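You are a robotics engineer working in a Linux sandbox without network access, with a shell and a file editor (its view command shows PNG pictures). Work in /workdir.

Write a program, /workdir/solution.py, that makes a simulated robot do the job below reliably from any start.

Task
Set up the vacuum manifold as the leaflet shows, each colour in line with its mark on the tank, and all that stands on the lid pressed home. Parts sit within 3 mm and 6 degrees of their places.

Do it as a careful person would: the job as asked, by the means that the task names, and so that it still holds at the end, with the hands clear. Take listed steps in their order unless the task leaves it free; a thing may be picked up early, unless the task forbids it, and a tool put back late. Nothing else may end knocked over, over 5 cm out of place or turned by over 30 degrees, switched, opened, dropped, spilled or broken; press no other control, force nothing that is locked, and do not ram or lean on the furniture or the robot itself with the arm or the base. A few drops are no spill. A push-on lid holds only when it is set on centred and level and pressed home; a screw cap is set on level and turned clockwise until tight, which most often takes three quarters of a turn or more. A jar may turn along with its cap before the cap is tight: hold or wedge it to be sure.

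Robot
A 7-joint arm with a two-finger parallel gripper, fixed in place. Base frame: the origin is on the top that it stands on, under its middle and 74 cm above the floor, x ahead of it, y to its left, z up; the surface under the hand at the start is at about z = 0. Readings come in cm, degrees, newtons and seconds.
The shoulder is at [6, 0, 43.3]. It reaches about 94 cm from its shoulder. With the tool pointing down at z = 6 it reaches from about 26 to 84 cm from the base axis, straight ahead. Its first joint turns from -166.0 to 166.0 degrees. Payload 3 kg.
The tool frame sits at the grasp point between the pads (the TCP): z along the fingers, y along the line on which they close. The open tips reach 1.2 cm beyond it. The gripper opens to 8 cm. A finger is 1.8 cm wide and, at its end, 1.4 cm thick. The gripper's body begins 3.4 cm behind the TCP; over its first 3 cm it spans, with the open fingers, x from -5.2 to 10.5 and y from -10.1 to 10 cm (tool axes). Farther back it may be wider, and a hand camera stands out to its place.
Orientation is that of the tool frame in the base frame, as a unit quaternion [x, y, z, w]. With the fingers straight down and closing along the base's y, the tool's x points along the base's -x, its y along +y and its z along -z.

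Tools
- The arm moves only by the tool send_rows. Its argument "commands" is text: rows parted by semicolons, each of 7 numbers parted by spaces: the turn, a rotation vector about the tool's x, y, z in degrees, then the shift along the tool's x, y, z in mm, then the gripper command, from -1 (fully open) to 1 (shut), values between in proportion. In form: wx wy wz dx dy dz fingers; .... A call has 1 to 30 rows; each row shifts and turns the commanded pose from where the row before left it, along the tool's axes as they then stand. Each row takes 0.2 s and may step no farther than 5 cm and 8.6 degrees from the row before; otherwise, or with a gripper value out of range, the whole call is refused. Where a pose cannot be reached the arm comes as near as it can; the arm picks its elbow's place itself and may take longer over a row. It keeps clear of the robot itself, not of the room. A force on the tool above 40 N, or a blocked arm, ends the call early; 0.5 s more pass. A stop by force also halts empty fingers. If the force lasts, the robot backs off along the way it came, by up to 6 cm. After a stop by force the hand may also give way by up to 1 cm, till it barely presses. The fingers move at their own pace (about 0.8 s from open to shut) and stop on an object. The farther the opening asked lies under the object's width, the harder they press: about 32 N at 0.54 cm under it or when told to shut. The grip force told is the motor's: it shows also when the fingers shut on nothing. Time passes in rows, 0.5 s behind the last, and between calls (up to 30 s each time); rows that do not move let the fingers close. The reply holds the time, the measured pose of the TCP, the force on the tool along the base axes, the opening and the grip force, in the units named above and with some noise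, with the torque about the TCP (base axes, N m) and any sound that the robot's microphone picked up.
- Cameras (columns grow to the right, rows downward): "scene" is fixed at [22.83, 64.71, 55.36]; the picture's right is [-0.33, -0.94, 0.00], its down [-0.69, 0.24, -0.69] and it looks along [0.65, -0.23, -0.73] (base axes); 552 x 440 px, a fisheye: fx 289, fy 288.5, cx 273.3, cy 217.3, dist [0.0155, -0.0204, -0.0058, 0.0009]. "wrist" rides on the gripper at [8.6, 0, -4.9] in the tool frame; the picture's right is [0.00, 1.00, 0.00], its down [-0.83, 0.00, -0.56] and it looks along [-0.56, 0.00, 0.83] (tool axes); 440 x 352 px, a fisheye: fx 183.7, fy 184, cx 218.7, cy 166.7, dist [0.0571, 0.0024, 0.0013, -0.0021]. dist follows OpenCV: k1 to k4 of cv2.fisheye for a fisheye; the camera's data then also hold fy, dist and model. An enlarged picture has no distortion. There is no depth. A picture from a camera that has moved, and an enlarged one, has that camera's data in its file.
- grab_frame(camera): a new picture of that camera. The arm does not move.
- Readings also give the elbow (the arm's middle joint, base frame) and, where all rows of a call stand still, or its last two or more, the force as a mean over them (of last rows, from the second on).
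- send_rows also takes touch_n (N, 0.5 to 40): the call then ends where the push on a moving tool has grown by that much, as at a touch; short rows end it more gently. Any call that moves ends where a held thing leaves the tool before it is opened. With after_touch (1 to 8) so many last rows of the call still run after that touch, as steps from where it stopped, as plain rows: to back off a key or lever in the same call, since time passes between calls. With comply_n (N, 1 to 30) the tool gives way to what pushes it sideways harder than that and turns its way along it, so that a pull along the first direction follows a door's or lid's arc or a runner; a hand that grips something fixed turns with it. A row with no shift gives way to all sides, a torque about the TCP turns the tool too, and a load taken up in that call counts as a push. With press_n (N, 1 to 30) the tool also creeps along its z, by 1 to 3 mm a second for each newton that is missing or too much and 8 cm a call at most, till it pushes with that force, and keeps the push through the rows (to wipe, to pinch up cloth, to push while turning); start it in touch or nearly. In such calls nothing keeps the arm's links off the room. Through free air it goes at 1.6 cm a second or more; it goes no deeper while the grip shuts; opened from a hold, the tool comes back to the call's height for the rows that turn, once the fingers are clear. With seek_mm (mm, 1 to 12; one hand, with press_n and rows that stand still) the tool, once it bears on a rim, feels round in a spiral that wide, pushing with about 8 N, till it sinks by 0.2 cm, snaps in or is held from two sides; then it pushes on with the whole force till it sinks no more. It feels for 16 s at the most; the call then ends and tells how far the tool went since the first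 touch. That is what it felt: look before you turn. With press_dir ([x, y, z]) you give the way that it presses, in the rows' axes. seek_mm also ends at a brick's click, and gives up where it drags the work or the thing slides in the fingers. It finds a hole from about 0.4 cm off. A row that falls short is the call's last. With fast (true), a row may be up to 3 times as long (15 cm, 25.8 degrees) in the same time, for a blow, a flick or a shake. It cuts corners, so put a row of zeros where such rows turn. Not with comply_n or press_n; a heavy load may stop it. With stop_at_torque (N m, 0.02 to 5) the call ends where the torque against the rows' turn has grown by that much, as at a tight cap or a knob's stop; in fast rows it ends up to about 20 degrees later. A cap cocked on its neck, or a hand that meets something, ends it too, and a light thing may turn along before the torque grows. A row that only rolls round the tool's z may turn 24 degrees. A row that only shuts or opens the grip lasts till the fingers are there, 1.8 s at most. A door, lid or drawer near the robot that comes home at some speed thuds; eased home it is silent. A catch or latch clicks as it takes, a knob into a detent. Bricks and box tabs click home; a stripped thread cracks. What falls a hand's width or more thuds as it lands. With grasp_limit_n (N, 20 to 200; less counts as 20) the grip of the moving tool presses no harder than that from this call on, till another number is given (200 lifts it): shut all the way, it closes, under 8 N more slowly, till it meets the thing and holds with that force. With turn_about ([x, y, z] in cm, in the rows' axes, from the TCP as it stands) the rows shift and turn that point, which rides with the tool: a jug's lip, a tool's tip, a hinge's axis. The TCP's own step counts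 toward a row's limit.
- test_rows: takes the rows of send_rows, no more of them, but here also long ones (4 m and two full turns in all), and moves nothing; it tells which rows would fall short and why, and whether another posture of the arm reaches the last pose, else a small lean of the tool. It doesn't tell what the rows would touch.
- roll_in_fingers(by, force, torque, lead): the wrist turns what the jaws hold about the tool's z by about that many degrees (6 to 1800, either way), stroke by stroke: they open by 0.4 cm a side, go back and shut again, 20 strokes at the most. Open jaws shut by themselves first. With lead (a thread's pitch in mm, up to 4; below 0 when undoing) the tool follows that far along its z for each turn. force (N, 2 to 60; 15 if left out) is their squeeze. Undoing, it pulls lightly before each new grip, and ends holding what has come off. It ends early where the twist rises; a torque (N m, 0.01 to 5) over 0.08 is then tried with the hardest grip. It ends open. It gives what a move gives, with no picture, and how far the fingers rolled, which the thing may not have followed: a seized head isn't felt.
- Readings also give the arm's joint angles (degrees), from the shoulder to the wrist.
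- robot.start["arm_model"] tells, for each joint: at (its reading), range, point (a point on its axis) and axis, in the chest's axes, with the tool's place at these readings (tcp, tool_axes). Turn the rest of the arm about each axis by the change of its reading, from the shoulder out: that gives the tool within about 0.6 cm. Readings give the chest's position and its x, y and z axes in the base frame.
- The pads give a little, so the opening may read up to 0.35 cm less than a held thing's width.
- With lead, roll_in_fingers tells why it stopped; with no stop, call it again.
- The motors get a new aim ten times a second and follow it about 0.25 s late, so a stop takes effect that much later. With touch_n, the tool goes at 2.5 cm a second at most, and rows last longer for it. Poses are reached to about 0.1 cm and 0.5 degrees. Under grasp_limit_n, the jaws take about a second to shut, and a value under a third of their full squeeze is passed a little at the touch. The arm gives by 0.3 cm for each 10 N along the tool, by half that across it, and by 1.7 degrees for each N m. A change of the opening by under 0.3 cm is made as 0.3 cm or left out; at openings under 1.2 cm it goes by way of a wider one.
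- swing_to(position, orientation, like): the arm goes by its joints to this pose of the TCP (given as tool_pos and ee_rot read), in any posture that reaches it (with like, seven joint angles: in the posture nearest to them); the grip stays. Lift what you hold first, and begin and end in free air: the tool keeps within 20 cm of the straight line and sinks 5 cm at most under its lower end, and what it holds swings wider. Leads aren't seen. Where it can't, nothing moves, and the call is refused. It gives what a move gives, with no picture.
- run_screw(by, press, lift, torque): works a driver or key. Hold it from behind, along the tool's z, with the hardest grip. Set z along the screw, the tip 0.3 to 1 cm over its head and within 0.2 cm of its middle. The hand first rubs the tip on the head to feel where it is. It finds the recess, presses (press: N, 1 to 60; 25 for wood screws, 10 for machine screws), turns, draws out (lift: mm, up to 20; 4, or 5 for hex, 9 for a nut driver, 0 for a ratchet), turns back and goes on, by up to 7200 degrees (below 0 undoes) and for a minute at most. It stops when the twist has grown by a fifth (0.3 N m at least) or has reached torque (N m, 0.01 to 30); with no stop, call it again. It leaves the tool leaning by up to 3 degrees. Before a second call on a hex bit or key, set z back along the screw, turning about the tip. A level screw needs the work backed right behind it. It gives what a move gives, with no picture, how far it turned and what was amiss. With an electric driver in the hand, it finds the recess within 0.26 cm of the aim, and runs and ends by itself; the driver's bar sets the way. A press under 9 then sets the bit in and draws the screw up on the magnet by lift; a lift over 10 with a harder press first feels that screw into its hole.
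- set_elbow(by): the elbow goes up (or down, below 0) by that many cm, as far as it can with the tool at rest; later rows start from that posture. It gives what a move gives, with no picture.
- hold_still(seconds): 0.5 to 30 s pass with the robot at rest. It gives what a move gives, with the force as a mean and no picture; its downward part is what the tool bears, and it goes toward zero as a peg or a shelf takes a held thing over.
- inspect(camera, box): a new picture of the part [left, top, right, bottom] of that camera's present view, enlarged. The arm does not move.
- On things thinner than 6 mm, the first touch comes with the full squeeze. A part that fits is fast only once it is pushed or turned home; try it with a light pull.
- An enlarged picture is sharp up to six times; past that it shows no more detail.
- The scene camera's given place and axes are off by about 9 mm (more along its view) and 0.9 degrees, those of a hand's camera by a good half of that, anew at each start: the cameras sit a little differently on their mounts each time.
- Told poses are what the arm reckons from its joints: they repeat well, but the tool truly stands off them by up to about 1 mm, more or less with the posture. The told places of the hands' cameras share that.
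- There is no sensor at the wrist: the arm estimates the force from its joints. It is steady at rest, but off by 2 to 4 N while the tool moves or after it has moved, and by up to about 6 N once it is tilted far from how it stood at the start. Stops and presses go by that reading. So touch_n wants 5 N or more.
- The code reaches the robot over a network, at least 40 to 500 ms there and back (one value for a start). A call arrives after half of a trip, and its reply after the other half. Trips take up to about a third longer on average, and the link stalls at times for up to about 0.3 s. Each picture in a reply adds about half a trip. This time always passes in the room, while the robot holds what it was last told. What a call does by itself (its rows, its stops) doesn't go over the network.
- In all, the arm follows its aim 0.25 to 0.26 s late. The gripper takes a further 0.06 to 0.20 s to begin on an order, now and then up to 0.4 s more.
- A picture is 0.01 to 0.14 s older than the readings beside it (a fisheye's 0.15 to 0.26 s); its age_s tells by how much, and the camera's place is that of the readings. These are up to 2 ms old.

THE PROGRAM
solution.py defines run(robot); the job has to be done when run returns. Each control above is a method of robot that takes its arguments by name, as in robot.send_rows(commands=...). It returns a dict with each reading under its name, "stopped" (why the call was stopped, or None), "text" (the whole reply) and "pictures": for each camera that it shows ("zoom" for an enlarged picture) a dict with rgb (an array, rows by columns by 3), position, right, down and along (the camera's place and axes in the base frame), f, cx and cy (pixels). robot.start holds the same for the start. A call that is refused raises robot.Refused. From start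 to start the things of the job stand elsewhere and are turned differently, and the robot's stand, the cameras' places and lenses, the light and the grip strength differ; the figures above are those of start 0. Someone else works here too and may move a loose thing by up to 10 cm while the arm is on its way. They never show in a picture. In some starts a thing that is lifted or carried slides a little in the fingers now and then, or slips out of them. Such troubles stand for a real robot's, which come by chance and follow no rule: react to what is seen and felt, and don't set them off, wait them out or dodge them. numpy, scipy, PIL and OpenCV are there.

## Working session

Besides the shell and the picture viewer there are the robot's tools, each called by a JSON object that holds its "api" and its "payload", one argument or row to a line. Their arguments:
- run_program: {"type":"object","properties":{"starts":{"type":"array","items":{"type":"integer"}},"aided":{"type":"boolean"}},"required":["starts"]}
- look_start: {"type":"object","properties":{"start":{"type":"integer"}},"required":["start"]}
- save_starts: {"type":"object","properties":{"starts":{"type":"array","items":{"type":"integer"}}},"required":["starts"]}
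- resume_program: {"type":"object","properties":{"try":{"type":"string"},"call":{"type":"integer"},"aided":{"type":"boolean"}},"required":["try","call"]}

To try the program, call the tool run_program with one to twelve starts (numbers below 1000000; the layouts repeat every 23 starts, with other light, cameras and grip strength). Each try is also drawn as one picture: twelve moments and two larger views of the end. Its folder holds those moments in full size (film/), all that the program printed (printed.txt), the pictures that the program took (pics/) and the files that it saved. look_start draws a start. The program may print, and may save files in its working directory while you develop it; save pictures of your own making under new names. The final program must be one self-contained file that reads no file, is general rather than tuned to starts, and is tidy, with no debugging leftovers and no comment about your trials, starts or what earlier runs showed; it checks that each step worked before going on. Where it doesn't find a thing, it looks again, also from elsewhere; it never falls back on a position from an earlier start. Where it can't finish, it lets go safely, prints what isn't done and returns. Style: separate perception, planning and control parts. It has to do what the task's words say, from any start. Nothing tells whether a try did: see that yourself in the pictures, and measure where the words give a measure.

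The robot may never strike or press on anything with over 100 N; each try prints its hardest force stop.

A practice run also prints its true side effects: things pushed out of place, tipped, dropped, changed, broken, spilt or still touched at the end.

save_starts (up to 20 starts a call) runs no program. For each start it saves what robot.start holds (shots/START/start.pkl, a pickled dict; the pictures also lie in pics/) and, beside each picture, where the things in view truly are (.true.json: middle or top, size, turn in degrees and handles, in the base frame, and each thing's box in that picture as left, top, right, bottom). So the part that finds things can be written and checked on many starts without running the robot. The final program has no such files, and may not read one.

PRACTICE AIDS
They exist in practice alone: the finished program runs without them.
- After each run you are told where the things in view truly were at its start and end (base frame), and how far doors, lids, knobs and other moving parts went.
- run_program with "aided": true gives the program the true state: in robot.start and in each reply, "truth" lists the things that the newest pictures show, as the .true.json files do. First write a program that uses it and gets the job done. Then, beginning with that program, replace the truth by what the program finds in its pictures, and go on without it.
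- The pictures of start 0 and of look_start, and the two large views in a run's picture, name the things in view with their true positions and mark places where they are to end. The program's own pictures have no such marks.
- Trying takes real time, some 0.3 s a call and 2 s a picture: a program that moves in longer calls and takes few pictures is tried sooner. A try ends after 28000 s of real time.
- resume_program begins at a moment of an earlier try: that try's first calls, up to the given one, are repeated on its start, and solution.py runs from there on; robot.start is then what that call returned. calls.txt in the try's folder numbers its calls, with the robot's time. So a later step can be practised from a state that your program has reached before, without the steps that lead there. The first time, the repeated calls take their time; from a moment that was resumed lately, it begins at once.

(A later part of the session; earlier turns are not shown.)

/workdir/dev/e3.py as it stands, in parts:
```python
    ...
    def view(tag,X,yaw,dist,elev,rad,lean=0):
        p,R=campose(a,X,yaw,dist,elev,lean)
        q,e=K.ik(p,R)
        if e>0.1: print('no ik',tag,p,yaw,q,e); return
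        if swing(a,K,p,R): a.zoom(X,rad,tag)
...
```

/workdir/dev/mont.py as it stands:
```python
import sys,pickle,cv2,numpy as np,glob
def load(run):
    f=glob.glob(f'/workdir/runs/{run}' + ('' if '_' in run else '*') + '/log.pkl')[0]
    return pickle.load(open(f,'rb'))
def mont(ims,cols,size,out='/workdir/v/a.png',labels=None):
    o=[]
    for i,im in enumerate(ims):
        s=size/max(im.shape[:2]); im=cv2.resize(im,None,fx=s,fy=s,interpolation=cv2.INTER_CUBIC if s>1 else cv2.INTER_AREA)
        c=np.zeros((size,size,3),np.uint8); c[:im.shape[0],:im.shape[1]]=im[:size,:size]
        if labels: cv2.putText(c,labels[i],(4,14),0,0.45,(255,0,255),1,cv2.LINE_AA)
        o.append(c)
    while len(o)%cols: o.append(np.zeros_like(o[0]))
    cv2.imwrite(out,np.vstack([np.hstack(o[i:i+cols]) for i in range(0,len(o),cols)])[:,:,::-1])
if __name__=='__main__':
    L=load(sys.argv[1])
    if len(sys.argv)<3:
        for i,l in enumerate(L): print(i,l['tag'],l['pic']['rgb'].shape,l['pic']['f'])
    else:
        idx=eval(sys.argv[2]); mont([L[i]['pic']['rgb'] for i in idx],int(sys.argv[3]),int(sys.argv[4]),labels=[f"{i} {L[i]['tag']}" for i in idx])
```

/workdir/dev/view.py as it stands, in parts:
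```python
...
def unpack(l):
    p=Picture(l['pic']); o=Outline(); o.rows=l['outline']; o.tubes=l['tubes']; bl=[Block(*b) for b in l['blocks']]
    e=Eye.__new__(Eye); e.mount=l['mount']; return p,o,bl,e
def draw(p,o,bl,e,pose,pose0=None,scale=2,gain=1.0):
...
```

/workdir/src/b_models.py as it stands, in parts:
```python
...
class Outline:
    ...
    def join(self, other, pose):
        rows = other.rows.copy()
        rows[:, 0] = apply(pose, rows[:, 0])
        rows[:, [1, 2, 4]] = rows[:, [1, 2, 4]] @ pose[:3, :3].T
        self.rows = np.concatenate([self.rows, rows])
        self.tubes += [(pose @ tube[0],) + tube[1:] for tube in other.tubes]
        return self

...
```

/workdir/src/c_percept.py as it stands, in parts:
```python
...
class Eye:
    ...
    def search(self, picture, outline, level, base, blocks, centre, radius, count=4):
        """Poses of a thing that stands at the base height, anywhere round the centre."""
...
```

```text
truly, at the start (base frame, cm): manifold tank middle [53.0, -7.3, 4.3], turned 178.0 degrees; vial carrier middle [81.5, -9.5, 3.2], turned 171.0 degrees; manifold lid middle [23.1, -12.5, 1.9], turned 171.0 degrees; red vial middle [65.9, 7.2, 3.3], turned 164.0 degrees; yellow vial middle [75.5, 4.5, 3.3], turned 164.0 degrees; green vial middle [61.1, 8.6, 3.3], turned 164.0 degrees; blue vial middle [70.7, 5.9, 3.3], turned 164.0 degrees; red tap middle [72.3, 11.4, 2.9], turned 164.0 degrees; red cartridge middle [29.0, 8.0, 4.3], turned 162.0 degrees; yellow tap middle [62.6, 14.2, 2.9], turned 164.0 degrees; yellow cartridge middle [38.5, 5.0, 4.3], turned 162.0 degrees; green tap middle [77.1, 10.1, 2.9], turned 164.0 degrees; green cartridge middle [33.8, 6.5, 4.3], turned 162.0 degrees; blue tap middle [67.5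, 12.8, 2.9], turned 164.0 degrees; blue cartridge middle [43.3, 3.4, 4.3], turned 162.0 degrees; black stopper middle [45.0, 8.7, 2.3], turned 162.0 degrees
truly, at the end (base frame, cm): manifold tank middle [53.0, -7.3, 4.3], turned 178.0 degrees; vial carrier middle [54.0, -7.4, 4.4], turned 178.0 degrees; manifold lid middle [53.9, -7.2, 9.9], turned 178.0 degrees; red tap middle [60.7, -7.1, 11.7], turned -175.0 degrees; red cartridge middle [60.7, -7.4, 16.1], turned 178.0 degrees; yellow tap middle [57.5, -7.0, 11.7], turned 178.0 degrees; yellow cartridge middle [57.5, -7.3, 16.1], turned 177.0 degrees; green tap middle [50.3, -6.8, 11.7], turned 178.0 degrees; green cartridge middle [50.3, -7.1, 16.1], turned 178.0 degrees; blue tap middle [47.1, -6.7, 11.7], turned 178.0 degrees; blue cartridge middle [47.1, -7.0, 16.1], turned -165.0 degrees; black stopper middle [43.9, -6.9, 11.1], turned 102.0 degrees; vacuum gauge middle [53.9, -7.2, 12.6], turned 178.0 degrees; leaflet middle [60.5, -28.9, 13.3], turned 171.0 degrees; cartridge holder middle [37.0, 8.3, 0.9], turned 162.0 degrees; vial holder middle [69.0, 9.2, 0.9], turned 164.0 degrees
0]
[353 593]    fit locate lid sup 0.69 n 319 [-0.03 -0.01 -0.06  0.   -0.    0.18]
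[353 593]    fit offset green cartridge sup 0.88 n 74 [ 0.08 -0.01 -0.02  0.08 -1.59  0.  ]
[353 593]    offset [ 0.08 -0.01 -0.02  0.08 -1.59  0.  ]
[353 593]    TRUE seated green cartridge [ 0.04 -0.02  0.04] yaw -0.6 tilt 1/0.0
[353 593] GRASP blue cartridge [37.46  5.29  6.57 37.91 -0.  ] ways 11 11
[355 597]       ~ elbow ['out of reach, approached as far as the arm can: row 1'] [25.6, 0.2, -34.5, 144.5, -0.7, 39.3, -6.5]
[357 601]    fit locate cartridge tray sup 0.85 n 121 [ 0.02  0.03  0.1  -0.   -0.    0.1 ]
[359 606]    gripped d [0.   0.05 0.01] F [ 1.2 -0.6  1. ] op 1.49
[362 610]       ~ elbow ['out of reach, approached as far as the arm can: row 1'] [34.8, -9.6, -31.0, 155.9, -9.0, 32.5, 44.2]
[364 613]    fit locate lid sup 0.82 n 245 [ 0.04 -0.02 -0.08 -0.   -0.    0.01]
[366 615]    fit locate lid sup 0.74 n 170 [ 0.01  0.05 -0.    0.   -0.    0.03]
[367 615]    fit locate_held blue cartridge sup 0.49 n 38 [ 0.02  0.02  0.09 -0.12  0.04 -0.01]
[367 615]    slide 0.09
[367 615]    TRUE held blue cartridge [-0.01 -0.02  0.04] yaw 1.3 tilt 0/0.3
[368 617]    aligned d [-0.02 -0.07  0.02] F [ 1.  -1.1 -0.6] op 1.49
[369 618]       ~ send_rows ['stopped in row 5: TOUCH'] [47.14, -6.97, 19.07] [31.3, 10.8, -37.3, 151.9, 17.9, 21.2, -20.6]
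[369 618]    inserted d [0.07 0.02 0.66] F [ 0.1 -0.9  2.3] op 1.49
[370 623]       ~ send_rows ['the tool went since the first touch: [-0.1, 0.02, -0.61]', 'heard: snap', 'stopped in row 8: it sank and bears again, or is held from two sides; the commanded pose is now the measured one'] [47.03, -6.98, 18.4] [29.8, 11.9, -35.1, 152.4, 21.1, 18.9, -22.7]
[370 623]    sought d [-0.04  0.01 -0.01] F [-0.3 -0.6  0.9] op 1.49
[371 624]    eased d [-0.04  0.01 -0.01] F [-1.2 -0.6  1. ] op 1.49
[374 628]    fit locate lid sup 0.72 n 277 [ 0.01 -0.05 -0.    0.   -0.   -0.07]
[374 628]    fit offset blue cartridge sup 0.76 n 68 [ 0.07 -0.02 -0.03 -0.23 -0.81 -0.  ]
[374 628]    offset [ 0.07 -0.02 -0.03 -0.23 -0.81 -0.  ]
[374 628]    TRUE seated blue cartridge [-0.02 -0.05  0.1 ] yaw 1.7 tilt 0/0.0
[376 630]       ~ elbow ['out of reach, approached as far as the arm can: row 1'] [32.6, -7.5, -43.7, 152.8, -9.7, 32.9, -0.7]
[377 631] wall 1500.78577542305 1798294364.0508559
[377 631] END tank [53.88 -7.16 -0.  ] 178.3
[377 631] END cartridge tray [36.96  8.32  0.1 ] 162.5
[377 631] END vial tray [69.02  9.21  0.05] 164.4
[377 631] cpu 39

start 12: the program ran to its end; ended at 703 s after 357 calls; force stops 0; side effects: none; picture: runs/010_start12/film.png
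truly, at the start (base frame, cm): manifold tank middle [24.1, -49.3, 4.3], turned 119.0 degrees; vial carrier middle [41.0, -71.5, 3.2], turned 160.0 degrees; manifold lid middle [3.3, -27.4, 1.9], turned 116.0 degrees; red vial middle [42.1, -44.4, 3.3], turned 137.0 degrees; yellow vial middle [49.4, -51.3, 3.3], turned 137.0 degrees; green vial middle [38.4, -41.0, 3.3], turned 137.0 degrees; blue vial middle [45.7, -47.8, 3.3], turned 137.0 degrees; red tap middle [49.7, -43.6, 2.9], turned 137.0 degrees; red cartridge middle [15.8, -21.9, 4.3], turned 134.0 degrees; yellow tap middle [42.4, -36.8, 2.9], turned 137.0 degrees; yellow cartridge middle [22.8, -29.0, 4.3], turned 134.0 degrees; green tap middle [53.3, -47.1, 2.9], turned 137.0 degrees; green cartridge middle [19.3, -25.5, 4.3], turned 134.0 degrees; blue tap middle [46.1, -40.2, 2.9], turned 137.0 degrees; blue cartridge middle [26.3, -32.6, 4.3], turned 134.0 degrees; black stopper middle [26.8, -25.2, 2.3], turned 134.0 degrees
truly, at the end (base frame, cm): manifold tank middle [24.1, -49.2, 4.3], turned 119.0 degrees; vial carrier middle [24.7, -50.1, 4.4], turned 120.0 degrees; manifold lid middle [24.7, -50.0, 9.9], turned 119.0 degrees; red tap middle [28.3, -55.7, 11.7], turned 119.0 degrees; red cartridge middle [28.1, -55.9, 16.1], turned -61.0 degrees; yellow tap middle [26.7, -53.0, 11.7], turned 119.0 degrees; yellow cartridge middle [26.5, -53.1, 16.1], turned 119.0 degrees; green tap middle [23.2, -46.7, 11.7], turned 120.0 degrees; green cartridge middle [22.9, -46.8, 16.1], turned 119.0 degrees; blue tap middle [21.6, -43.9, 11.7], turned 120.0 degrees; blue cartridge middle [21.4, -44.0, 16.1], turned 147.0 degrees; black stopper middle [29.6, -58.7, 11.1], turned 74.0 degrees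; black stopper middle [19.8, -41.2, 11.1], turned 43.0 degrees; vacuum gauge middle [24.7, -50.0, 12.6], turned 119.0 degrees; leaflet middle [6.9, -65.9, 13.3], turned 134.0 degrees; cartridge holder middle [23.0, -25.3, 0.9], turned 135.0 degrees
] yaw 0.4 tilt 0/0.2
[330 653]    aligned d [ 0.01 -0.    0.04] F [-1.1  0.4 -0.6] op 1.56
[331 655]       ~ send_rows ['stopped in row 5: TOUCH'] [22.92, -46.91, 19.18] 
[331 655]    inserted d [-0.05 -0.02  0.73] F [-0.5  0.3 -0.6] op 1.56
[332 659]       ~ send_rows ['the tool went since the first touch: [-0.04, 0.08, -0.59]', 'heard: snap', 'stopped in row 8: it sank and bears again, or is held from two sides; the commanded pose is now the measured one'] [22.88, -46.82, 18.35] 
[332 659]    sought d [-0.09  0.07 -0.1 ] F [-0.5  1.   0.4] op 1.56
[333 660]    eased d [-0.09  0.05 -0.11] F [-0.9  2.1  2.6] op 1.56
[336 664]    fit locate lid sup 0.73 n 329 [ 0.03  0.03 -0.14  0.    0.    0.15]
[336 664]    fit offset green cartridge sup 0.89 n 76 [ 0.03  0.01 -0.12  0.31 -0.16  0.  ]
[336 664]    offset [ 0.03  0.01 -0.12  0.31 -0.16  0.  ]
[336 664]    TRUE seated green cartridge [ 0.1   0.01 -0.03] yaw 0.2 tilt 1/0.0
[336 664] GRASP blue cartridge [ 38.47 -58.08   6.46  17.77   0.01] ways 11 11
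[339 671]    fit locate cartridge tray sup 0.83 n 112 [-0.01 -0.03  0.01  0.   -0.    0.04]
[341 677]    gripped d [ 0.01 -0.05  0.1 ] F [-0.5 -0.1 -0.5] op 1.51
[345 684]    fit locate lid sup 0.76 n 227 [ 0.01 -0.01 -0.06  0.   -0.   -0.06]
[347 686]    fit locate lid sup 0.77 n 170 [ 0.    0.02 -0.03  0.   -0.    0.02]
[348 686]    fit locate_held blue cartridge sup 0.68 n 60 [ 0.09  0.06 -0.07  0.13  1.29  0.05]
[348 686]    slide 0.12
[348 686]    TRUE held blue cartridge [-0.02  0.08  0.  ] yaw -0.6 tilt 0/0.0
[349 689]    aligned d [ 0.02 -0.07  0.  ] F [-0.5  0.1 -0.1] op 1.5
[350 691]       ~ send_rows ['stopped in row 6: TOUCH'] [21.36, -44.17, 19.07] 
[350 691]    inserted d [-0.05 -0.05  0.6 ] F [-1.3 -0.1  1.8] op 1.5
[351 693]       ~ send_rows ['heard: snap'] [21.38, -44.08, 18.37] 
[351 693]    pressed 20 d [-0.03  0.04 -0.1 ] F [-2.3 -0.2 20.1] op 1.5
[352 695]    eased d [-0.03  0.05 -0.09] F [-1.8 -2.   2.7] op 1.5
[355 699]    fit locate lid sup 0.83 n 301 [-0.05 -0.   -0.16  0.   -0.   -0.02]
[355 699]    fit offset blue cartridge sup 0.89 n 75 [ 0.06 -0.02 -0.01 -0.14 -0.8  -0.  ]
[355 699]    offset [ 0.06 -0.02 -0.01 -0.14 -0.8  -0.  ]
[355 699]    TRUE seated blue cartridge [ 0.11  0.06 -0.06] yaw -2.2 tilt 0/0.0
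[357 702] wall 1728.1740081310272 1798294318.211324
[357 702] END tank [ 24.69 -50.07  -0.16] 119.0
[357 702] END cartridge tray [ 23.12 -25.34   0.01] 134.2
[357 702] END vial tray [ 45.8  -44.21   0.05] 136.2
[357 702] cpu 40
```

```bash
cd /workdir; for s in 0 1 2 3 4 5 6 7 9 10 11 12; do echo "=== $s"; grep -E "TRUE!|DROP|LIES|STUCK|lost|not where|moved|touched|did not|fell short|was stopped|pop|thud|above 40|force on the tool|Trace|None" runs/010_start$s/printed.txt | grep -v "offset None" | sed "s/'stops so far: 1, the hardest at 40 N',*//" | cut -c1-210 | grep -v "seated.*tilt [0-9]/.*XX" | head -14; done
```

```text
=== 0
[175 282]    TRUE! held stopper [-19.97  -0.02   2.  ] yaw 29.4 tilt 0/0.1
[182 292]    TRUE! seated stopper [-20.07  -0.09  -0.04] yaw 29.6 tilt 0/0.4
[203 324]    TRUE! seated red tap [-0.12  0.06  0.23] yaw -0.4 tilt 0/2.2
the lid is not where it was
the lid is not where it was
=== 1
[112 190]       ~ send_rows [ 'stopped in row 2: the force on the tool passed its limit at 40 N (the readings are from after the stop); the commanded pose is now the measured one'] [8.68, -24.04, 3.35] 
the arm was stopped: stopped in row 2: the force on the tool passed its limit at 40 N (the readings are from after the stop); the commanded pose is now the measured one
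[174 300]    TRUE! held stopper [-19.96   0.01   2.09] yaw 29.6 tilt 0/0.2
[181 311]    TRUE! seated stopper [-20.11  -0.03   0.01] yaw 29.5 tilt 0/0.0
[200 344]    TRUE! seated red tap [-0.17 -0.1   0.29] yaw -0.3 tilt 0/0.0
the lid is not where it was
the lid is not where it was
=== 2
[177 318]    TRUE! held stopper [-20.07  -0.07   2.1 ] yaw 29.1 tilt 0/0.1
[184 328]    TRUE! seated stopper [-20.01  -0.09   0.12] yaw 29.4 tilt 0/0.0
[205 362]    TRUE! seated red tap [-0.12  0.05  0.26] yaw 0.4 tilt 0/0.0
the lid is not where it was
the lid is not where it was
[318 546]       ~ send_rows ['heard: pop'] [55.3, -13.58, 18.39] [5.9, 22.1, -19.8, 131.8, 11.9, 31.9, -23.4]
=== 3
[183 305]    TRUE! held stopper [-19.97  -0.18   2.04] yaw 30.1 tilt 0/0.1
[190 315]    TRUE! seated stopper [-20.    -0.17   0.05] yaw 30.2 tilt 0/1.2
[209 345]    TRUE! seated red tap [-0.12 -0.06  0.32] yaw 0.1 tilt 0/6.4
the lid is not where it was
[290 473]    TRUE! seated red cartridge [-0.06 -0.05  0.21] yaw -1.2 tilt 1/5.3
the lid is not where it was
=== 4
[186 320]    TRUE! seated stopper [-20.06   0.01   0.11] yaw 29.5 tilt 0/1.4
[207 356]    TRUE! seated red tap [0.06 0.04 0.01] yaw 0.6 tilt 0/7.4
the lid is not where it was
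[294 507]    TRUE! seated red cartridge [ 0.09 -0.01 -0.  ] yaw 2.2 tilt 1/6.1
lost after release
[314 544]    TRUE! seated yellow cartridge [ 0.14 -0.01 -0.46] yaw -2.0 tilt 1/16.0
the lid is not where it was
=== 5
[40 58]    TRUE! held carrier [ 0.06 -0.08  0.38] yaw -0.5 tilt 0/0.1
the lid is not where it was
[187 320]    TRUE! seated stopper [ 0.11  0.03 -0.3 ] yaw 1.0 tilt 2/0.0
[201 346]    TRUE! held stopper [-19.92  -0.04   1.45] yaw 31.2 tilt 2/0.4
[208 357]    TRUE! seated stopper [-19.9    0.34  -0.44] yaw 30.2 tilt 2/0.0
the lid is not where it was
the lid is not where it was
the lid is not where it was
the lid is not where it was
[244 409] STUCK the red tap could not be put in its place
=== 6
[36 52]    TRUE! held carrier [ 0.05 -0.01  0.35] yaw -0.0 tilt 0/0.2
[123 206]    TRUE! held lid [-0.06  0.01  0.24] yaw -0.8 tilt 1/0.2
[186 314]    TRUE! held stopper [-20.04   0.07   2.2 ] yaw 30.4 tilt 0/0.3
[195 327]    TRUE! seated stopper [-20.1    0.03   0.23] yaw 29.9 tilt 0/1.5
[209 351]    TRUE! held red tap [0.04 0.01 0.13] yaw 19.2 tilt 2/0.4
[216 361]    TRUE! seated red tap [ 0.06 -0.07  0.04] yaw 19.5 tilt 0/7.8
the lid is not where it was
[298 492]    TRUE! held red cartridge [0.03 0.   0.36] yaw 0.5 tilt 1/0.2
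[305 505]    TRUE! seated red cartridge [-0.02  0.01  0.02] yaw -0.4 tilt 1/6.3
lost after release
[326 538]    TRUE! seated yellow cartridge [ 0.1   0.05 -0.52] yaw 0.2 tilt 1/16.8
the lid is not where it was
=== 7
[180 290]    TRUE! held stopper [-19.94  -0.19   2.  ] yaw 30.8 tilt 0/0.1
[187 300]    TRUE! seated stopper [-20.01  -0.04   0.07] yaw 29.8 tilt 0/0.4
[209 332]    TRUE! seated red tap [ 0.18  0.04 -0.11] yaw -0.3 tilt 0/2.0
the lid is not where it was
[319 516]       ~ send_rows ['heard: pop'] [56.84, -20.95, 18.34] 
lost after release
[322 519]    TRUE! seated yellow cartridge [-0.62  0.04  0.09] yaw 8.4 tilt 4/4.4
the lid is not where it was
=== 9
[121 205]       ~ send_rows [ 'stopped in row 3: the force on the tool passed its limit at 40 N (the readings are from after the stop); the commanded pose is now the measured one'] [52.84, -6.38, 11.68] [-34.6,
[180 309]    TRUE! held stopper [-20.02  -0.     2.1 ] yaw 29.6 tilt 0/0.2
[187 320]    TRUE! seated stopper [-20.1    0.16  -0.07] yaw 29.1 tilt 0/0.1
[201 343]    TRUE! held red tap [ 0.04 -0.    0.04] yaw 24.2 tilt 1/0.1
[208 353]    TRUE! seated red tap [0.02 0.05 0.22] yaw 24.5 tilt 0/0.6
the lid is not where it was
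the lid is not where it was
[345 571]       ~ send_rows ['heard: pop', ] [48.97, -6.89, 18.46] [33.9, 15.8, -38.9, 146.5, 20.9, 26.2, -30.2]
[365 605]       ~ send_rows ['the tool went since the first touch: [-0.11, 0.01, -0.51]', 'heard: pop, snap',  'stopped in row 8: it sank and bears again, or is held from two sides; the commanded pose is now th
=== 10
[180 350]    TRUE! held stopper [-20.17   0.04   1.95] yaw 31.1 tilt 0/0.3
[187 362]    TRUE! seated stopper [-20.14   0.06  -0.12] yaw 31.1 tilt 0/0.2
[199 386]    TRUE! held red tap [ 0.05 -0.08 -0.05] yaw 11.4 tilt 1/0.4
[206 398]    TRUE! seated red tap [ 0.05 -0.1   0.  ] yaw 11.8 tilt 0/0.8
the lid is not where it was
lost after release
the lid is not where it was
=== 11
[188 318]    TRUE! held stopper [-20.15  -0.01   1.94] yaw 29.8 tilt 0/0.2
[194 327]    TRUE! seated stopper [-20.1    0.22   0.15] yaw 29.9 tilt 0/0.0
[215 376]    TRUE! seated red tap [ 0.03 -0.09  0.03] yaw 6.9 tilt 0/0.0
the lid is not where it was
lost after release
[320 546]    TRUE! seated yellow cartridge [0.49 0.08 0.13] yaw -0.8 tilt 1/0.0
the lid is not where it was
[350 590]       ~ send_rows ['heard: pop'] [50.08, -6.98, 18.4] [22.7, 15.3, -29.0, 144.4, 15.6, 26.9, -18.0]
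=== 12
[88 170]    TRUE! seated green vial [0.21 0.12 0.04] yaw 0.5 tilt 0/0.0
[177 355]    TRUE! held stopper [-20.     0.16   2.12] yaw 29.7 tilt 0/0.1
[184 369]    TRUE! seated stopper [-20.08   0.06  -0.05] yaw 29.9 tilt 0/0.0
[204 407]    TRUE! seated red tap [-0.05  0.01  0.26] yaw 1.2 tilt 0/0.0
the lid is not where it was
the lid is not where it was
```

```bash
cd /workdir; show(){ echo "=== $1 $2-$3"; awk -v a=$2 -v b=$3 '{n=$1; gsub(/\[/,"",n); if ($0 ~ /^\[/) cur=n+0; if (cur>=a && cur<=b) print}' runs/010_start$1/printed.txt | sed "s/'stops so far: 1, the hardest at 40 N',* *//; s/; the commanded pose.*'\]/]/" | grep -v "send_rows \[\]" | cut -c1-175; }; show 1 104 120; show 9 112 128; show 5 112 130; show 6 186 196;  show 6 203 217
```

```text
=== 1 104-120
[105 174]    fit locate carrier sup 0.57 n 172 [-0.   -0.02  0.06  0.    0.   -0.04]
[105 174]    fit offset blue vial sup 0.55 n 35 [ 0.05 -0.01 -0.11  0.21 -0.64 -0.  ]
[105 174]    offset [ 0.05 -0.01 -0.11  0.21 -0.64 -0.  ]
[105 174]    TRUE seated blue vial [ 0.   -0.02  0.06] yaw -0.7 tilt 0/0.0
[105 174] GRASP lid [ 24.23 -83.55   3.42 -42.71 -12.  ] ways 16 17
[107 178]       ~ elbow ['out of reach, approached as far as the arm can: row 1'] [-81.3, -1.5, 26.5, 147.7, 0.7, 33.5, -52.0]
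[109 184]    fit locate lid sup 0.74 n 202 [ 0.    0.   -0.05 -0.   -0.   -0.04]
[111 189]    gripped d [-0.05  0.06 -0.01] F [ 1.9 -0.1  0.5] op 2.45
[112 190]       ~ send_rows ['stopped in row 2: the force on the tool passed its limit at 40 N (the readings are from after the stop)] [8.68, -24.04, 3.35] 
the arm was stopped: stopped in row 2: the force on the tool passed its limit at 40 N (the readings are from after the stop); the commanded pose is now the measured one
[114 194]       ~ elbow ['out of reach, approached as far as the arm can: row 1', ] [-97.8, -4.3, 16.3, 148.9, -7.4, 45.4, -27.2]
[116 199]    fit locate tank sup 0.58 n 324 [ 0.07 -0.06  0.05  0.   -0.    0.47]
[118 202]    fit locate_held lid sup 0.60 n 102 [ 0.01 -0.    0.01 -0.08  0.36 -0.06]
[118 202]    slide 0.09
[118 202]    TRUE held lid [ 0.05 -0.03 -0.09] yaw -0.0 tilt 0/0.2
[118 202]    TRUE held-after lid [ 0.03 -0.02 -0.1 ] yaw -0.1 tilt 0/0.6
[119 203]    aligned d [-0.01 -0.    0.04] F [ 1.2  0.5 -2.9] op 2.45
[120 205]       ~ send_rows ['stopped in row 6: TOUCH'] [36.0, -41.36, 11.35] [-78.0, 35.5, 22.4, 123.4, -24.6, 37.7, 10.7]
[120 205]    inserted d [ 0.01 -0.04 -0.12] F [0.4 0.7 3.6] op 2.45
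=== 9 112-128
[114 193]       ~ elbow ['out of reach, approached as far as the arm can: row 1'] [-54.4, -3.6, 23.3, 147.8, -3.9, 46.9, -198.9]
[116 198]    fit locate tank sup 0.56 n 240 [-0.05  0.06  0.   -0.    0.    0.07]
[118 200]    fit locate_held lid sup 0.54 n 99 [-0.02 -0.   -0.01  0.01  0.12 -0.21]
[118 200]    slide 0.07
[118 200]    TRUE held lid [ 0.02  0.02 -0.13] yaw -0.1 tilt 0/0.0
[118 200]    TRUE held-after lid [ 0.03  0.03 -0.12] yaw -0.3 tilt 0/0.1
[119 202]    aligned d [-0.01 -0.01 -0.03] F [-0.8  0.4 -3.4] op 2.48
[120 204]       ~ send_rows ['stopped in row 5: TOUCH'] [52.96, -6.51, 11.93] [-35.2, 31.5, 25.1, 130.7, -29.5, 35.6, -171.5]
[120 204]    inserted d [ 0.01 -0.05  0.51] F [-0.5  1.  -3.8] op 2.48
[121 205]       ~ send_rows ['stopped in row 3: the force on the tool passed its limit at 40 N (the readings are from after the stop)] [52.84, -6.38, 11.68] [-34.6, 31.5, 24.5
[122 206]    eased d [-0.18  0.15 -0.01] F [ 0.   1.2 -2.7] op 2.48
[125 209]    fit locate tank sup 0.75 n 177 [ 0.13 -0.15 -0.05 -0.    0.   -0.04]
[125 209]    fit offset lid sup 0.76 n 181 [-0.01 -0.01  0.01 -0.25  0.17 -0.01]
[125 209]    offset [-0.01 -0.01  0.01 -0.25  0.17 -0.01]
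[125 209]    TRUE seated lid [-0.02 -0.03 -0.04] yaw -0.1 tilt 0/0.0
[125 209] GRASP gauge [ 30.93  28.41   3.96 107.59  -0.  ] ways 13 12
[127 213]       ~ elbow ['out of reach, approached as far as the arm can: row 1', ] [-42.8, 8.6, 36.0, 134.0, -11.2, 50.6, -184.1]
=== 5 112-130
[112 192]    fit locate carrier sup 0.63 n 179 [ 0.01  0.02  0.11  0.   -0.   -0.05]
[113 192]    fit locate_held blue vial sup 0.46 n 25 [ 0.   -0.08 -0.04  0.11 -0.04 -0.13]
[113 192]    slide 0.10
[113 192]    TRUE held blue vial [ 0.   -0.    0.03] yaw -0.4 tilt 0/0.4
[114 194]    aligned d [-0.02  0.05  0.01] F [ 0.3 -0.2  0.7] op 1.48
[115 196]       ~ send_rows ['stopped in row 9: TOUCH'] [45.47, 22.8, 7.56] 
[115 196]    inserted d [0.01 0.   0.01] F [0.1 0.3 0.2] op 1.48
[118 200]    fit locate carrier sup 0.61 n 173 [ 0.   -0.01  0.07  0.    0.    0.18]
[118 200]    fit offset blue vial sup 0.43 n 31 [ 0.05  0.03 -0.15 -0.19 -0.56  0.  ]
[118 200]    offset [ 0.05  0.03 -0.15 -0.19 -0.56  0.  ]
[118 200]    TRUE seated blue vial [0.06 0.08 0.07] yaw -0.3 tilt 0/0.0
[118 200] GRASP lid [ 24.56   1.51   3.42 -36.25 -12.  ] ways 15 15
[121 208]    fit locate lid sup 0.83 n 211 [ 0.05 -0.1  -0.02 -0.    0.    0.06]
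[123 213]    gripped d [-0.   -0.14 -0.01] F [ 3.1 -1.8  0.4] op 2.59
[127 223]    fit locate tank sup 0.47 n 230 [-0.07  0.09 -0.08  0.   -0.    0.17]
[129 226]    fit locate_held lid sup 0.57 n 159 [-0.07 -0.06 -0.02  0.1  -0.28  0.59]
[129 226]    slide 0.23
[129 226]    TRUE held lid [-0.06 -0.03 -0.06] yaw -0.8 tilt 0/0.3
[129 226]    TRUE held-after lid [ 0.01  0.04 -0.04] yaw -0.2 tilt 0/0.5
[130 227]    aligned d [ 0.06 -0.02 -0.02] F [ 0.9 -0.5 -2.1] op 2.55
=== 6 186-196
[186 314]    fit locate_held stopper sup 0.57 n 29 [-0.03 -0.   -0.06  0.08  0.22 -0.  ]
[186 314]    slide 0.06
[186 314]    TRUE! held stopper [-20.04   0.07   2.2 ] yaw 30.4 tilt 0/0.3
[187 315]    aligned d [ 0.05  0.03 -0.  ] F [-0.5 -0.4  0.3] op 1.21
[188 317]       ~ send_rows ['stopped in row 5: TOUCH'] [45.69, -17.5, 12.81] [1.6, 23.6, -18.9, 146.0, 34.1, 13.5, -47.0]
[188 317]    inserted d [-0.06  0.01  0.58] F [-0.3 -0.4 -0.8] op 1.21
[189 319]    pressed 20 d [-0.02  0.02  0.54] F [-2.2  0.5 22.7] op 1.21
[190 321]    pressed 26 d [0.03 0.01 0.49] F [ 0.7  1.7 26.3] op 1.21
[191 323]    pressed 30 d [ 0.15 -0.    0.22] F [ 3.1 -0.6 31.4] op 1.21
[192 324]    eased d [-0.08  0.01  0.28] F [ 0.5 -1.3  2.9] op 1.21
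[195 327]    fit locate lid sup 0.53 n 113 [ 0.09 -0.04  0.06  0.    0.    0.27]
[195 327]    fit offset stopper sup 0.28 n 21 [-0.21  0.    0.37 -0.02 -0.46 -0.  ]
[195 327]    offset None
[195 327]    TRUE! seated stopper [-20.1    0.03   0.23] yaw 29.9 tilt 0/1.5
[195 327] GRASP red tap [69.11 -0.56  4.76 -6.41  0.  ] ways 13 12
=== 6 203-217
[204 346]       ~ elbow ['out of reach, approached as far as the arm can: row 1'] [9.3, 27.0, -10.7, 106.4, 6.7, 47.3, -10.6]
[206 349]    fit locate lid sup 0.68 n 162 [-0.09 -0.03 -0.01  0.    0.   -0.23]
[208 351]    fit locate lid sup 0.70 n 100 [-0.05  0.06 -0.04 -0.   -0.    0.19]
[209 351]    fit locate_held red tap sup 0.58 n 42 [-0.01  0.04 -0.03 -0.27 -0.56 -0.01]
[209 351]    slide 0.08
[209 351]    TRUE! held red tap [0.04 0.01 0.13] yaw 19.2 tilt 2/0.4
[210 353]    aligned d [-0.01  0.03 -0.01] F [-1.1 -1.7 -2.6] op 1.17
[211 355]       ~ send_rows ['stopped in row 7: TOUCH'] [62.69, -18.09, 13.76] 
[211 355]    inserted d [ 0.05 -0.06  0.2 ] F [-1.2 -1.1  0.6] op 1.17
[212 357]       ~ send_rows ['heard: snap'] [62.65, -18.05, 13.62] 
[212 357]    pressed 20 d [ 0.01 -0.02  0.06] F [-5.2  0.2 20.8] op 1.17
[213 358]    eased d [ 0.03 -0.02  0.06] F [-2.  -0.5  2.7] op 1.17
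[216 361]    fit locate lid sup 0.70 n 163 [-0.09  0.11  0.   -0.   -0.   -0.74]
[216 361]    fit offset red tap sup 0.74 n 49 [ 0.02 -0.    0.04 -0.27 -0.88  0.  ]
[216 361]    offset [ 0.02 -0.    0.04 -0.27 -0.88  0.  ]
[216 361]    TRUE! seated red tap [ 0.06 -0.07  0.04] yaw 19.5 tilt 0/7.8
[216 361] GRASP yellow tap [59.19 -1.64  4.73 -7.49  0.  ] ways 13 12
```

```bash
cd /workdir; export OMP_NUM_THREADS=1 OPENBLAS_NUM_THREADS=1; cat > dev/an1.py <<'E'
import sys,re,glob,pickle,numpy as np
sys.path.insert(0,'/workdir/dev')
from mont import load
np.set_printoptions(precision=2,suppress=True,linewidth=200)
L=load('010_start6')
print([(l['tag'].split()[0],'%.0e'%abs(np.linalg.det(l['pose'][:3,:3])-1)) for l in L if 'locate lid' in l['tag']][::3])
for s in (6,9,10,11):
    L=load('010_start%d'%s); last=None; o=[]
    for l in L:
        T=l['truth']; T=T['things'] if isinstance(T,dict) else T
        for t in T:
            if t['name']=='red tap' and (t['yaw'],t['tilt'])!=last:
                last=t['yaw'],t['tilt']; o.append((l['tag'],t['yaw'],t['tilt'],t['centre']))
    print(s,o[:5])
rows={}
for f in sorted(glob.glob('/workdir/runs/010_*/printed.txt')):
    cur=None
    for line in open(f):
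        m=re.search(r'GRASP (?:\w+ )?(\w+) \[',line)
        if m: cur=m.group(1); rows.setdefault(cur,[]).append('')
        m=re.search(r'inserted d \[(.*?)\]',line)
        if m: rows[cur][-1]+='%.2f'%float(m.group(1).split()[2])
        m=re.search(r'(sought|pressed \d+)',line)
        if m: rows[cur][-1]+={'sought':'s','pressed 20':'a','pressed 26':'b','pressed 30':'c'}[m.group(1)]
for k,v in rows.items(): print(k,' '.join(v))
E
python3 dev/an1.py; show(){ echo "=== $1 $2-$3"; awk -v a=$2 -v b=$3 '{n=$1; gsub(/\[/,"",n); if ($0 ~ /^\[/) cur=n+0; if (cur>=a && cur<=b) print}' runs/010_start$1/printed.txt | sed "s/'stops so far: 1, the hardest at 40 N',* *//; s/; the commanded pose.*'\]/]/" | grep -v "send_rows \[\]" | cut -c1-175; }; show 5 131 137; sed -n '111,113p' runs/010_start1/calls.txt | cut -c1-400; ls runs/010_start1; ls runs/010_start1/pics | wc -l
```

```text
[('114', '1e-15'), ('151', '4e-07'), ('172', '1e-05'), ('195', '3e-04'), ('216', '9e-03'), ('235', '1e-08'), ('255', '6e-07'), ('275', '2e-05'), ('295', '4e-04'), ('316', '1e-02'), ('338', '1e-01'), ('356', '2e-07'), ('376', '5e-06')]
6 [('5 candidates tank', -174.0, 0, [75.1, -0.4, 2.9]), ('206 locate lid', -162.0, 1, [62.5, -17.8, 25.1]), ('208 locate lid', -163.0, 2, [62.6, -17.6, 13.8]), ('216 locate lid', -163.0, 0, [62.7, -18.0, 11.7])]
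9 [('4 candidates tank', -176.0, 0, [72.0, 16.4, 2.9]), ('198 locate lid', -149.0, 1, [59.3, -5.3, 25.0]), ('208 locate lid', -149.0, 0, [59.3, -5.3, 11.7])]
10 [('4 candidates tank', -148.0, 0, [45.3, 50.0, 2.9]), ('196 locate lid', -134.0, 1, [57.0, 29.8, 25.0]), ('198 locate lid', -133.0, 1, [57.2, 30.0, 13.8]), ('206 locate lid', -133.0, 0, [57.2, 29.9, 11.7])]
11 [('4 candidates tank', 164.0, 0, [72.3, 11.4, 2.9]), ('204 locate lid', 178.0, 1, [60.5, -7.3, 25.0]), ('206 locate lid', 177.0, 1, [60.8, -7.2, 13.6]), ('215 locate lid', -175.0, 0, [61.0, -7.2, 11.7])]
carrier 0.05 0.03 0.09 0.07 0.06 0.03 0.07 0.10 0.09 0.08 0.05 0.05
vial 0.06 -0.01 0.04 -0.01 0.07 0.02 0.04 -0.01 0.03 0.01 0.07 -0.03 0.02 -0.02 -0.00 0.01 0.08 0.02 -0.04 -0.01 0.06 0.05 0.03 -0.03 0.03 -0.01 0.02 0.03 -0.01 -0.01 0.00 -0.03 0.06 0.05 -0.00 0.01 0.05 0.01 0.04 0.01 0.10 0.01 0.03 0.01 0.04 0.01 0.01 0.02
lid -0.10 -0.12 -0.03 0.06 0.01 0.29 0.07 -0.01 0.35 -0.07 -0.01 0.51
gauge 0.21ab 0.26a 0.14a 0.22a 0.17a 0.23a 0.22a 0.26a 0.24a 0.22a 0.22a 0.22a
stopper 0.04a -0.05a -0.03a -0.08a 0.04a 0.41a 0.04a -0.12 0.01a -0.11a -0.03a 0.00a 0.02a 0.05a 0.03a 0.52a 0.46a -0.00a 0.03a 0.58abc 0.05a 0.09a -0.00a 0.34a
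tap 0.11a 0.17a 0.04a 0.00a 0.03a 0.16a 0.05a -0.01a 0.10a 0.11a 0.04a -0.01a 0.76sa 0.13a 0.09a -0.00a 0.04a 0.11a 0.03a 0.01a 0.10a 0.17a 0.02a -0.01a 0.06a 0.14a 0.07a -0.01a 0.11a 0.12a 0.03a -0.02a  0.20a 0.13a 0.03a -0.11a 0.17ab 0.12ab 0.04a -0.10a 0.13a 0.11a 0.01a 0.03a
cartridge 0.58a 0.70s 0.61a 0.61a 0.74s 0.70s 0.65a 0.65s 0.56a 0.55a 0.60a 0.60a 0.57a 0.92sa 0.59a 0.66s 0.53a 0.65s 0.73s 0.60a 0.49a 0.55a 0.55a 0.64a 0.51a 0.62a 0.68s 0.66s 0.66s 1.00s 0.55a 0.68s 0.77s 1.13s 0.58a 0.62a 0.69s 1.12sabc 0.62a 0.76s 0.55a 0.74s 0.53a 0.71s
=== 5 131-137
[131 229]       ~ send_rows ['stopped in row 6: TOUCH'] [51.02, 26.44, 11.68] 
[131 229]    inserted d [-0.13  0.06  0.35] F [-0.9 -1.5  1. ] op 2.55
[133 232]    eased d [-0.08  0.09  0.4 ] F [-0.6  1.6 -1.2] op 2.55
[136 236]    fit locate tank sup 0.53 n 161 [-0.1  -0.09  0.19 -0.    0.   -0.6 ]
[136 236]    fit offset lid sup 0.83 n 214 [-0.05 -0.03  0.09 -0.22  1.92  0.34]
[136 236]    offset [-0.05 -0.03  0.09 -0.22  1.92  0.34]
[136 236]    TRUE seated lid [ 0.08  0.02 -0.09] yaw -0.2 tilt 2/0.0
[136 236] GRASP gauge [30.17 59.51  3.97 73.45 -0.  ] ways 14 13
111 188.7 s send_rows
112 189.7 s send_rows
113 193.1 s send_rows
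calls.txt
film
film.png
log.pkl
pics
printed.txt
solution.py
214
```

```bash
cd /workdir; export OMP_NUM_THREADS=1 OPENBLAS_NUM_THREADS=1; cat > dev/an2.py <<'E'
import sys,re,glob,numpy as np
for f in sorted(glob.glob('/workdir/runs/%s_*/printed.txt'%sys.argv[1]),key=lambda f:int(re.search(r'start(\d+)',f).group(1))):
    o=[]
    for line in open(f):
        m=re.search(r'TRUE!? held (.*?) \[(.*?)\] yaw (\S+) tilt (\S+)/',line)
        if m:
            d=np.array(m.group(2).split(),float)
            if np.abs(d).max()<15 and (np.abs(d).max()>0.16 or abs(float(m.group(3)))>3 or float(m.group(4))>1.5): o.append('%s %s y%s t%s'%(m.group(1),d,m.group(3),m.group(4)))
    print(f.split('/')[3],' | '.join(o))
E
python3 dev/an2.py 010; cat > dev/v2.py <<'E'
import sys; A=sys.argv[1:]; sys.argv=sys.argv[:1]
exec(open('/workdir/dev/view.py').read().split("if __name__")[0])
ims=[];lab=[]
for run in A[0].split(','):
    L=load(run)
    for tag in A[1].split(','):
      for i,l in enumerate(L):
        if tag in l['tag']:
            ims.append(draw(*unpack(l),l['pose'],l['pose0'],gain=float(A[4]) if len(A)>4 else 1)); lab.append('%s %d %s %.2f'%(run[4:],i,l['tag'],l['sup']))
mont(ims,int(A[2]),int(A[3]),labels=lab)
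E
python3 dev/v2.py 010_start0,010_start6,010_start9,010_start10,010_start11,010_start12 "held red tap" 3 520 1.3
```

```text
010_start0 
010_start1 yellow tap [-0.05 -0.    0.12] y0.6 t2 | yellow cartridge [ 0.01 -0.08  0.05] y-3.2 t0
010_start2 
010_start3 
010_start4 
010_start5 carrier [ 0.06 -0.08  0.38] y-0.5 t0
010_start6 carrier [ 0.05 -0.01  0.35] y-0.0 t0 | lid [-0.06  0.01  0.24] y-0.8 t1 | red tap [0.04 0.01 0.13] y19.2 t2 | red cartridge [0.03 0.   0.36] y0.5 t1 | green cartridge [-0.05 -0.02  0.01] y-6.6 t0
010_start7 
010_start9 red tap [ 0.04 -0.    0.04] y24.2 t1 | yellow tap [-0.02  0.05  0.05] y0.2 t2
010_start10 red tap [ 0.05 -0.08 -0.05] y11.4 t1
010_start11 
010_start12 red vial [ 0.18 -0.01  0.09] y0.3 t1
```

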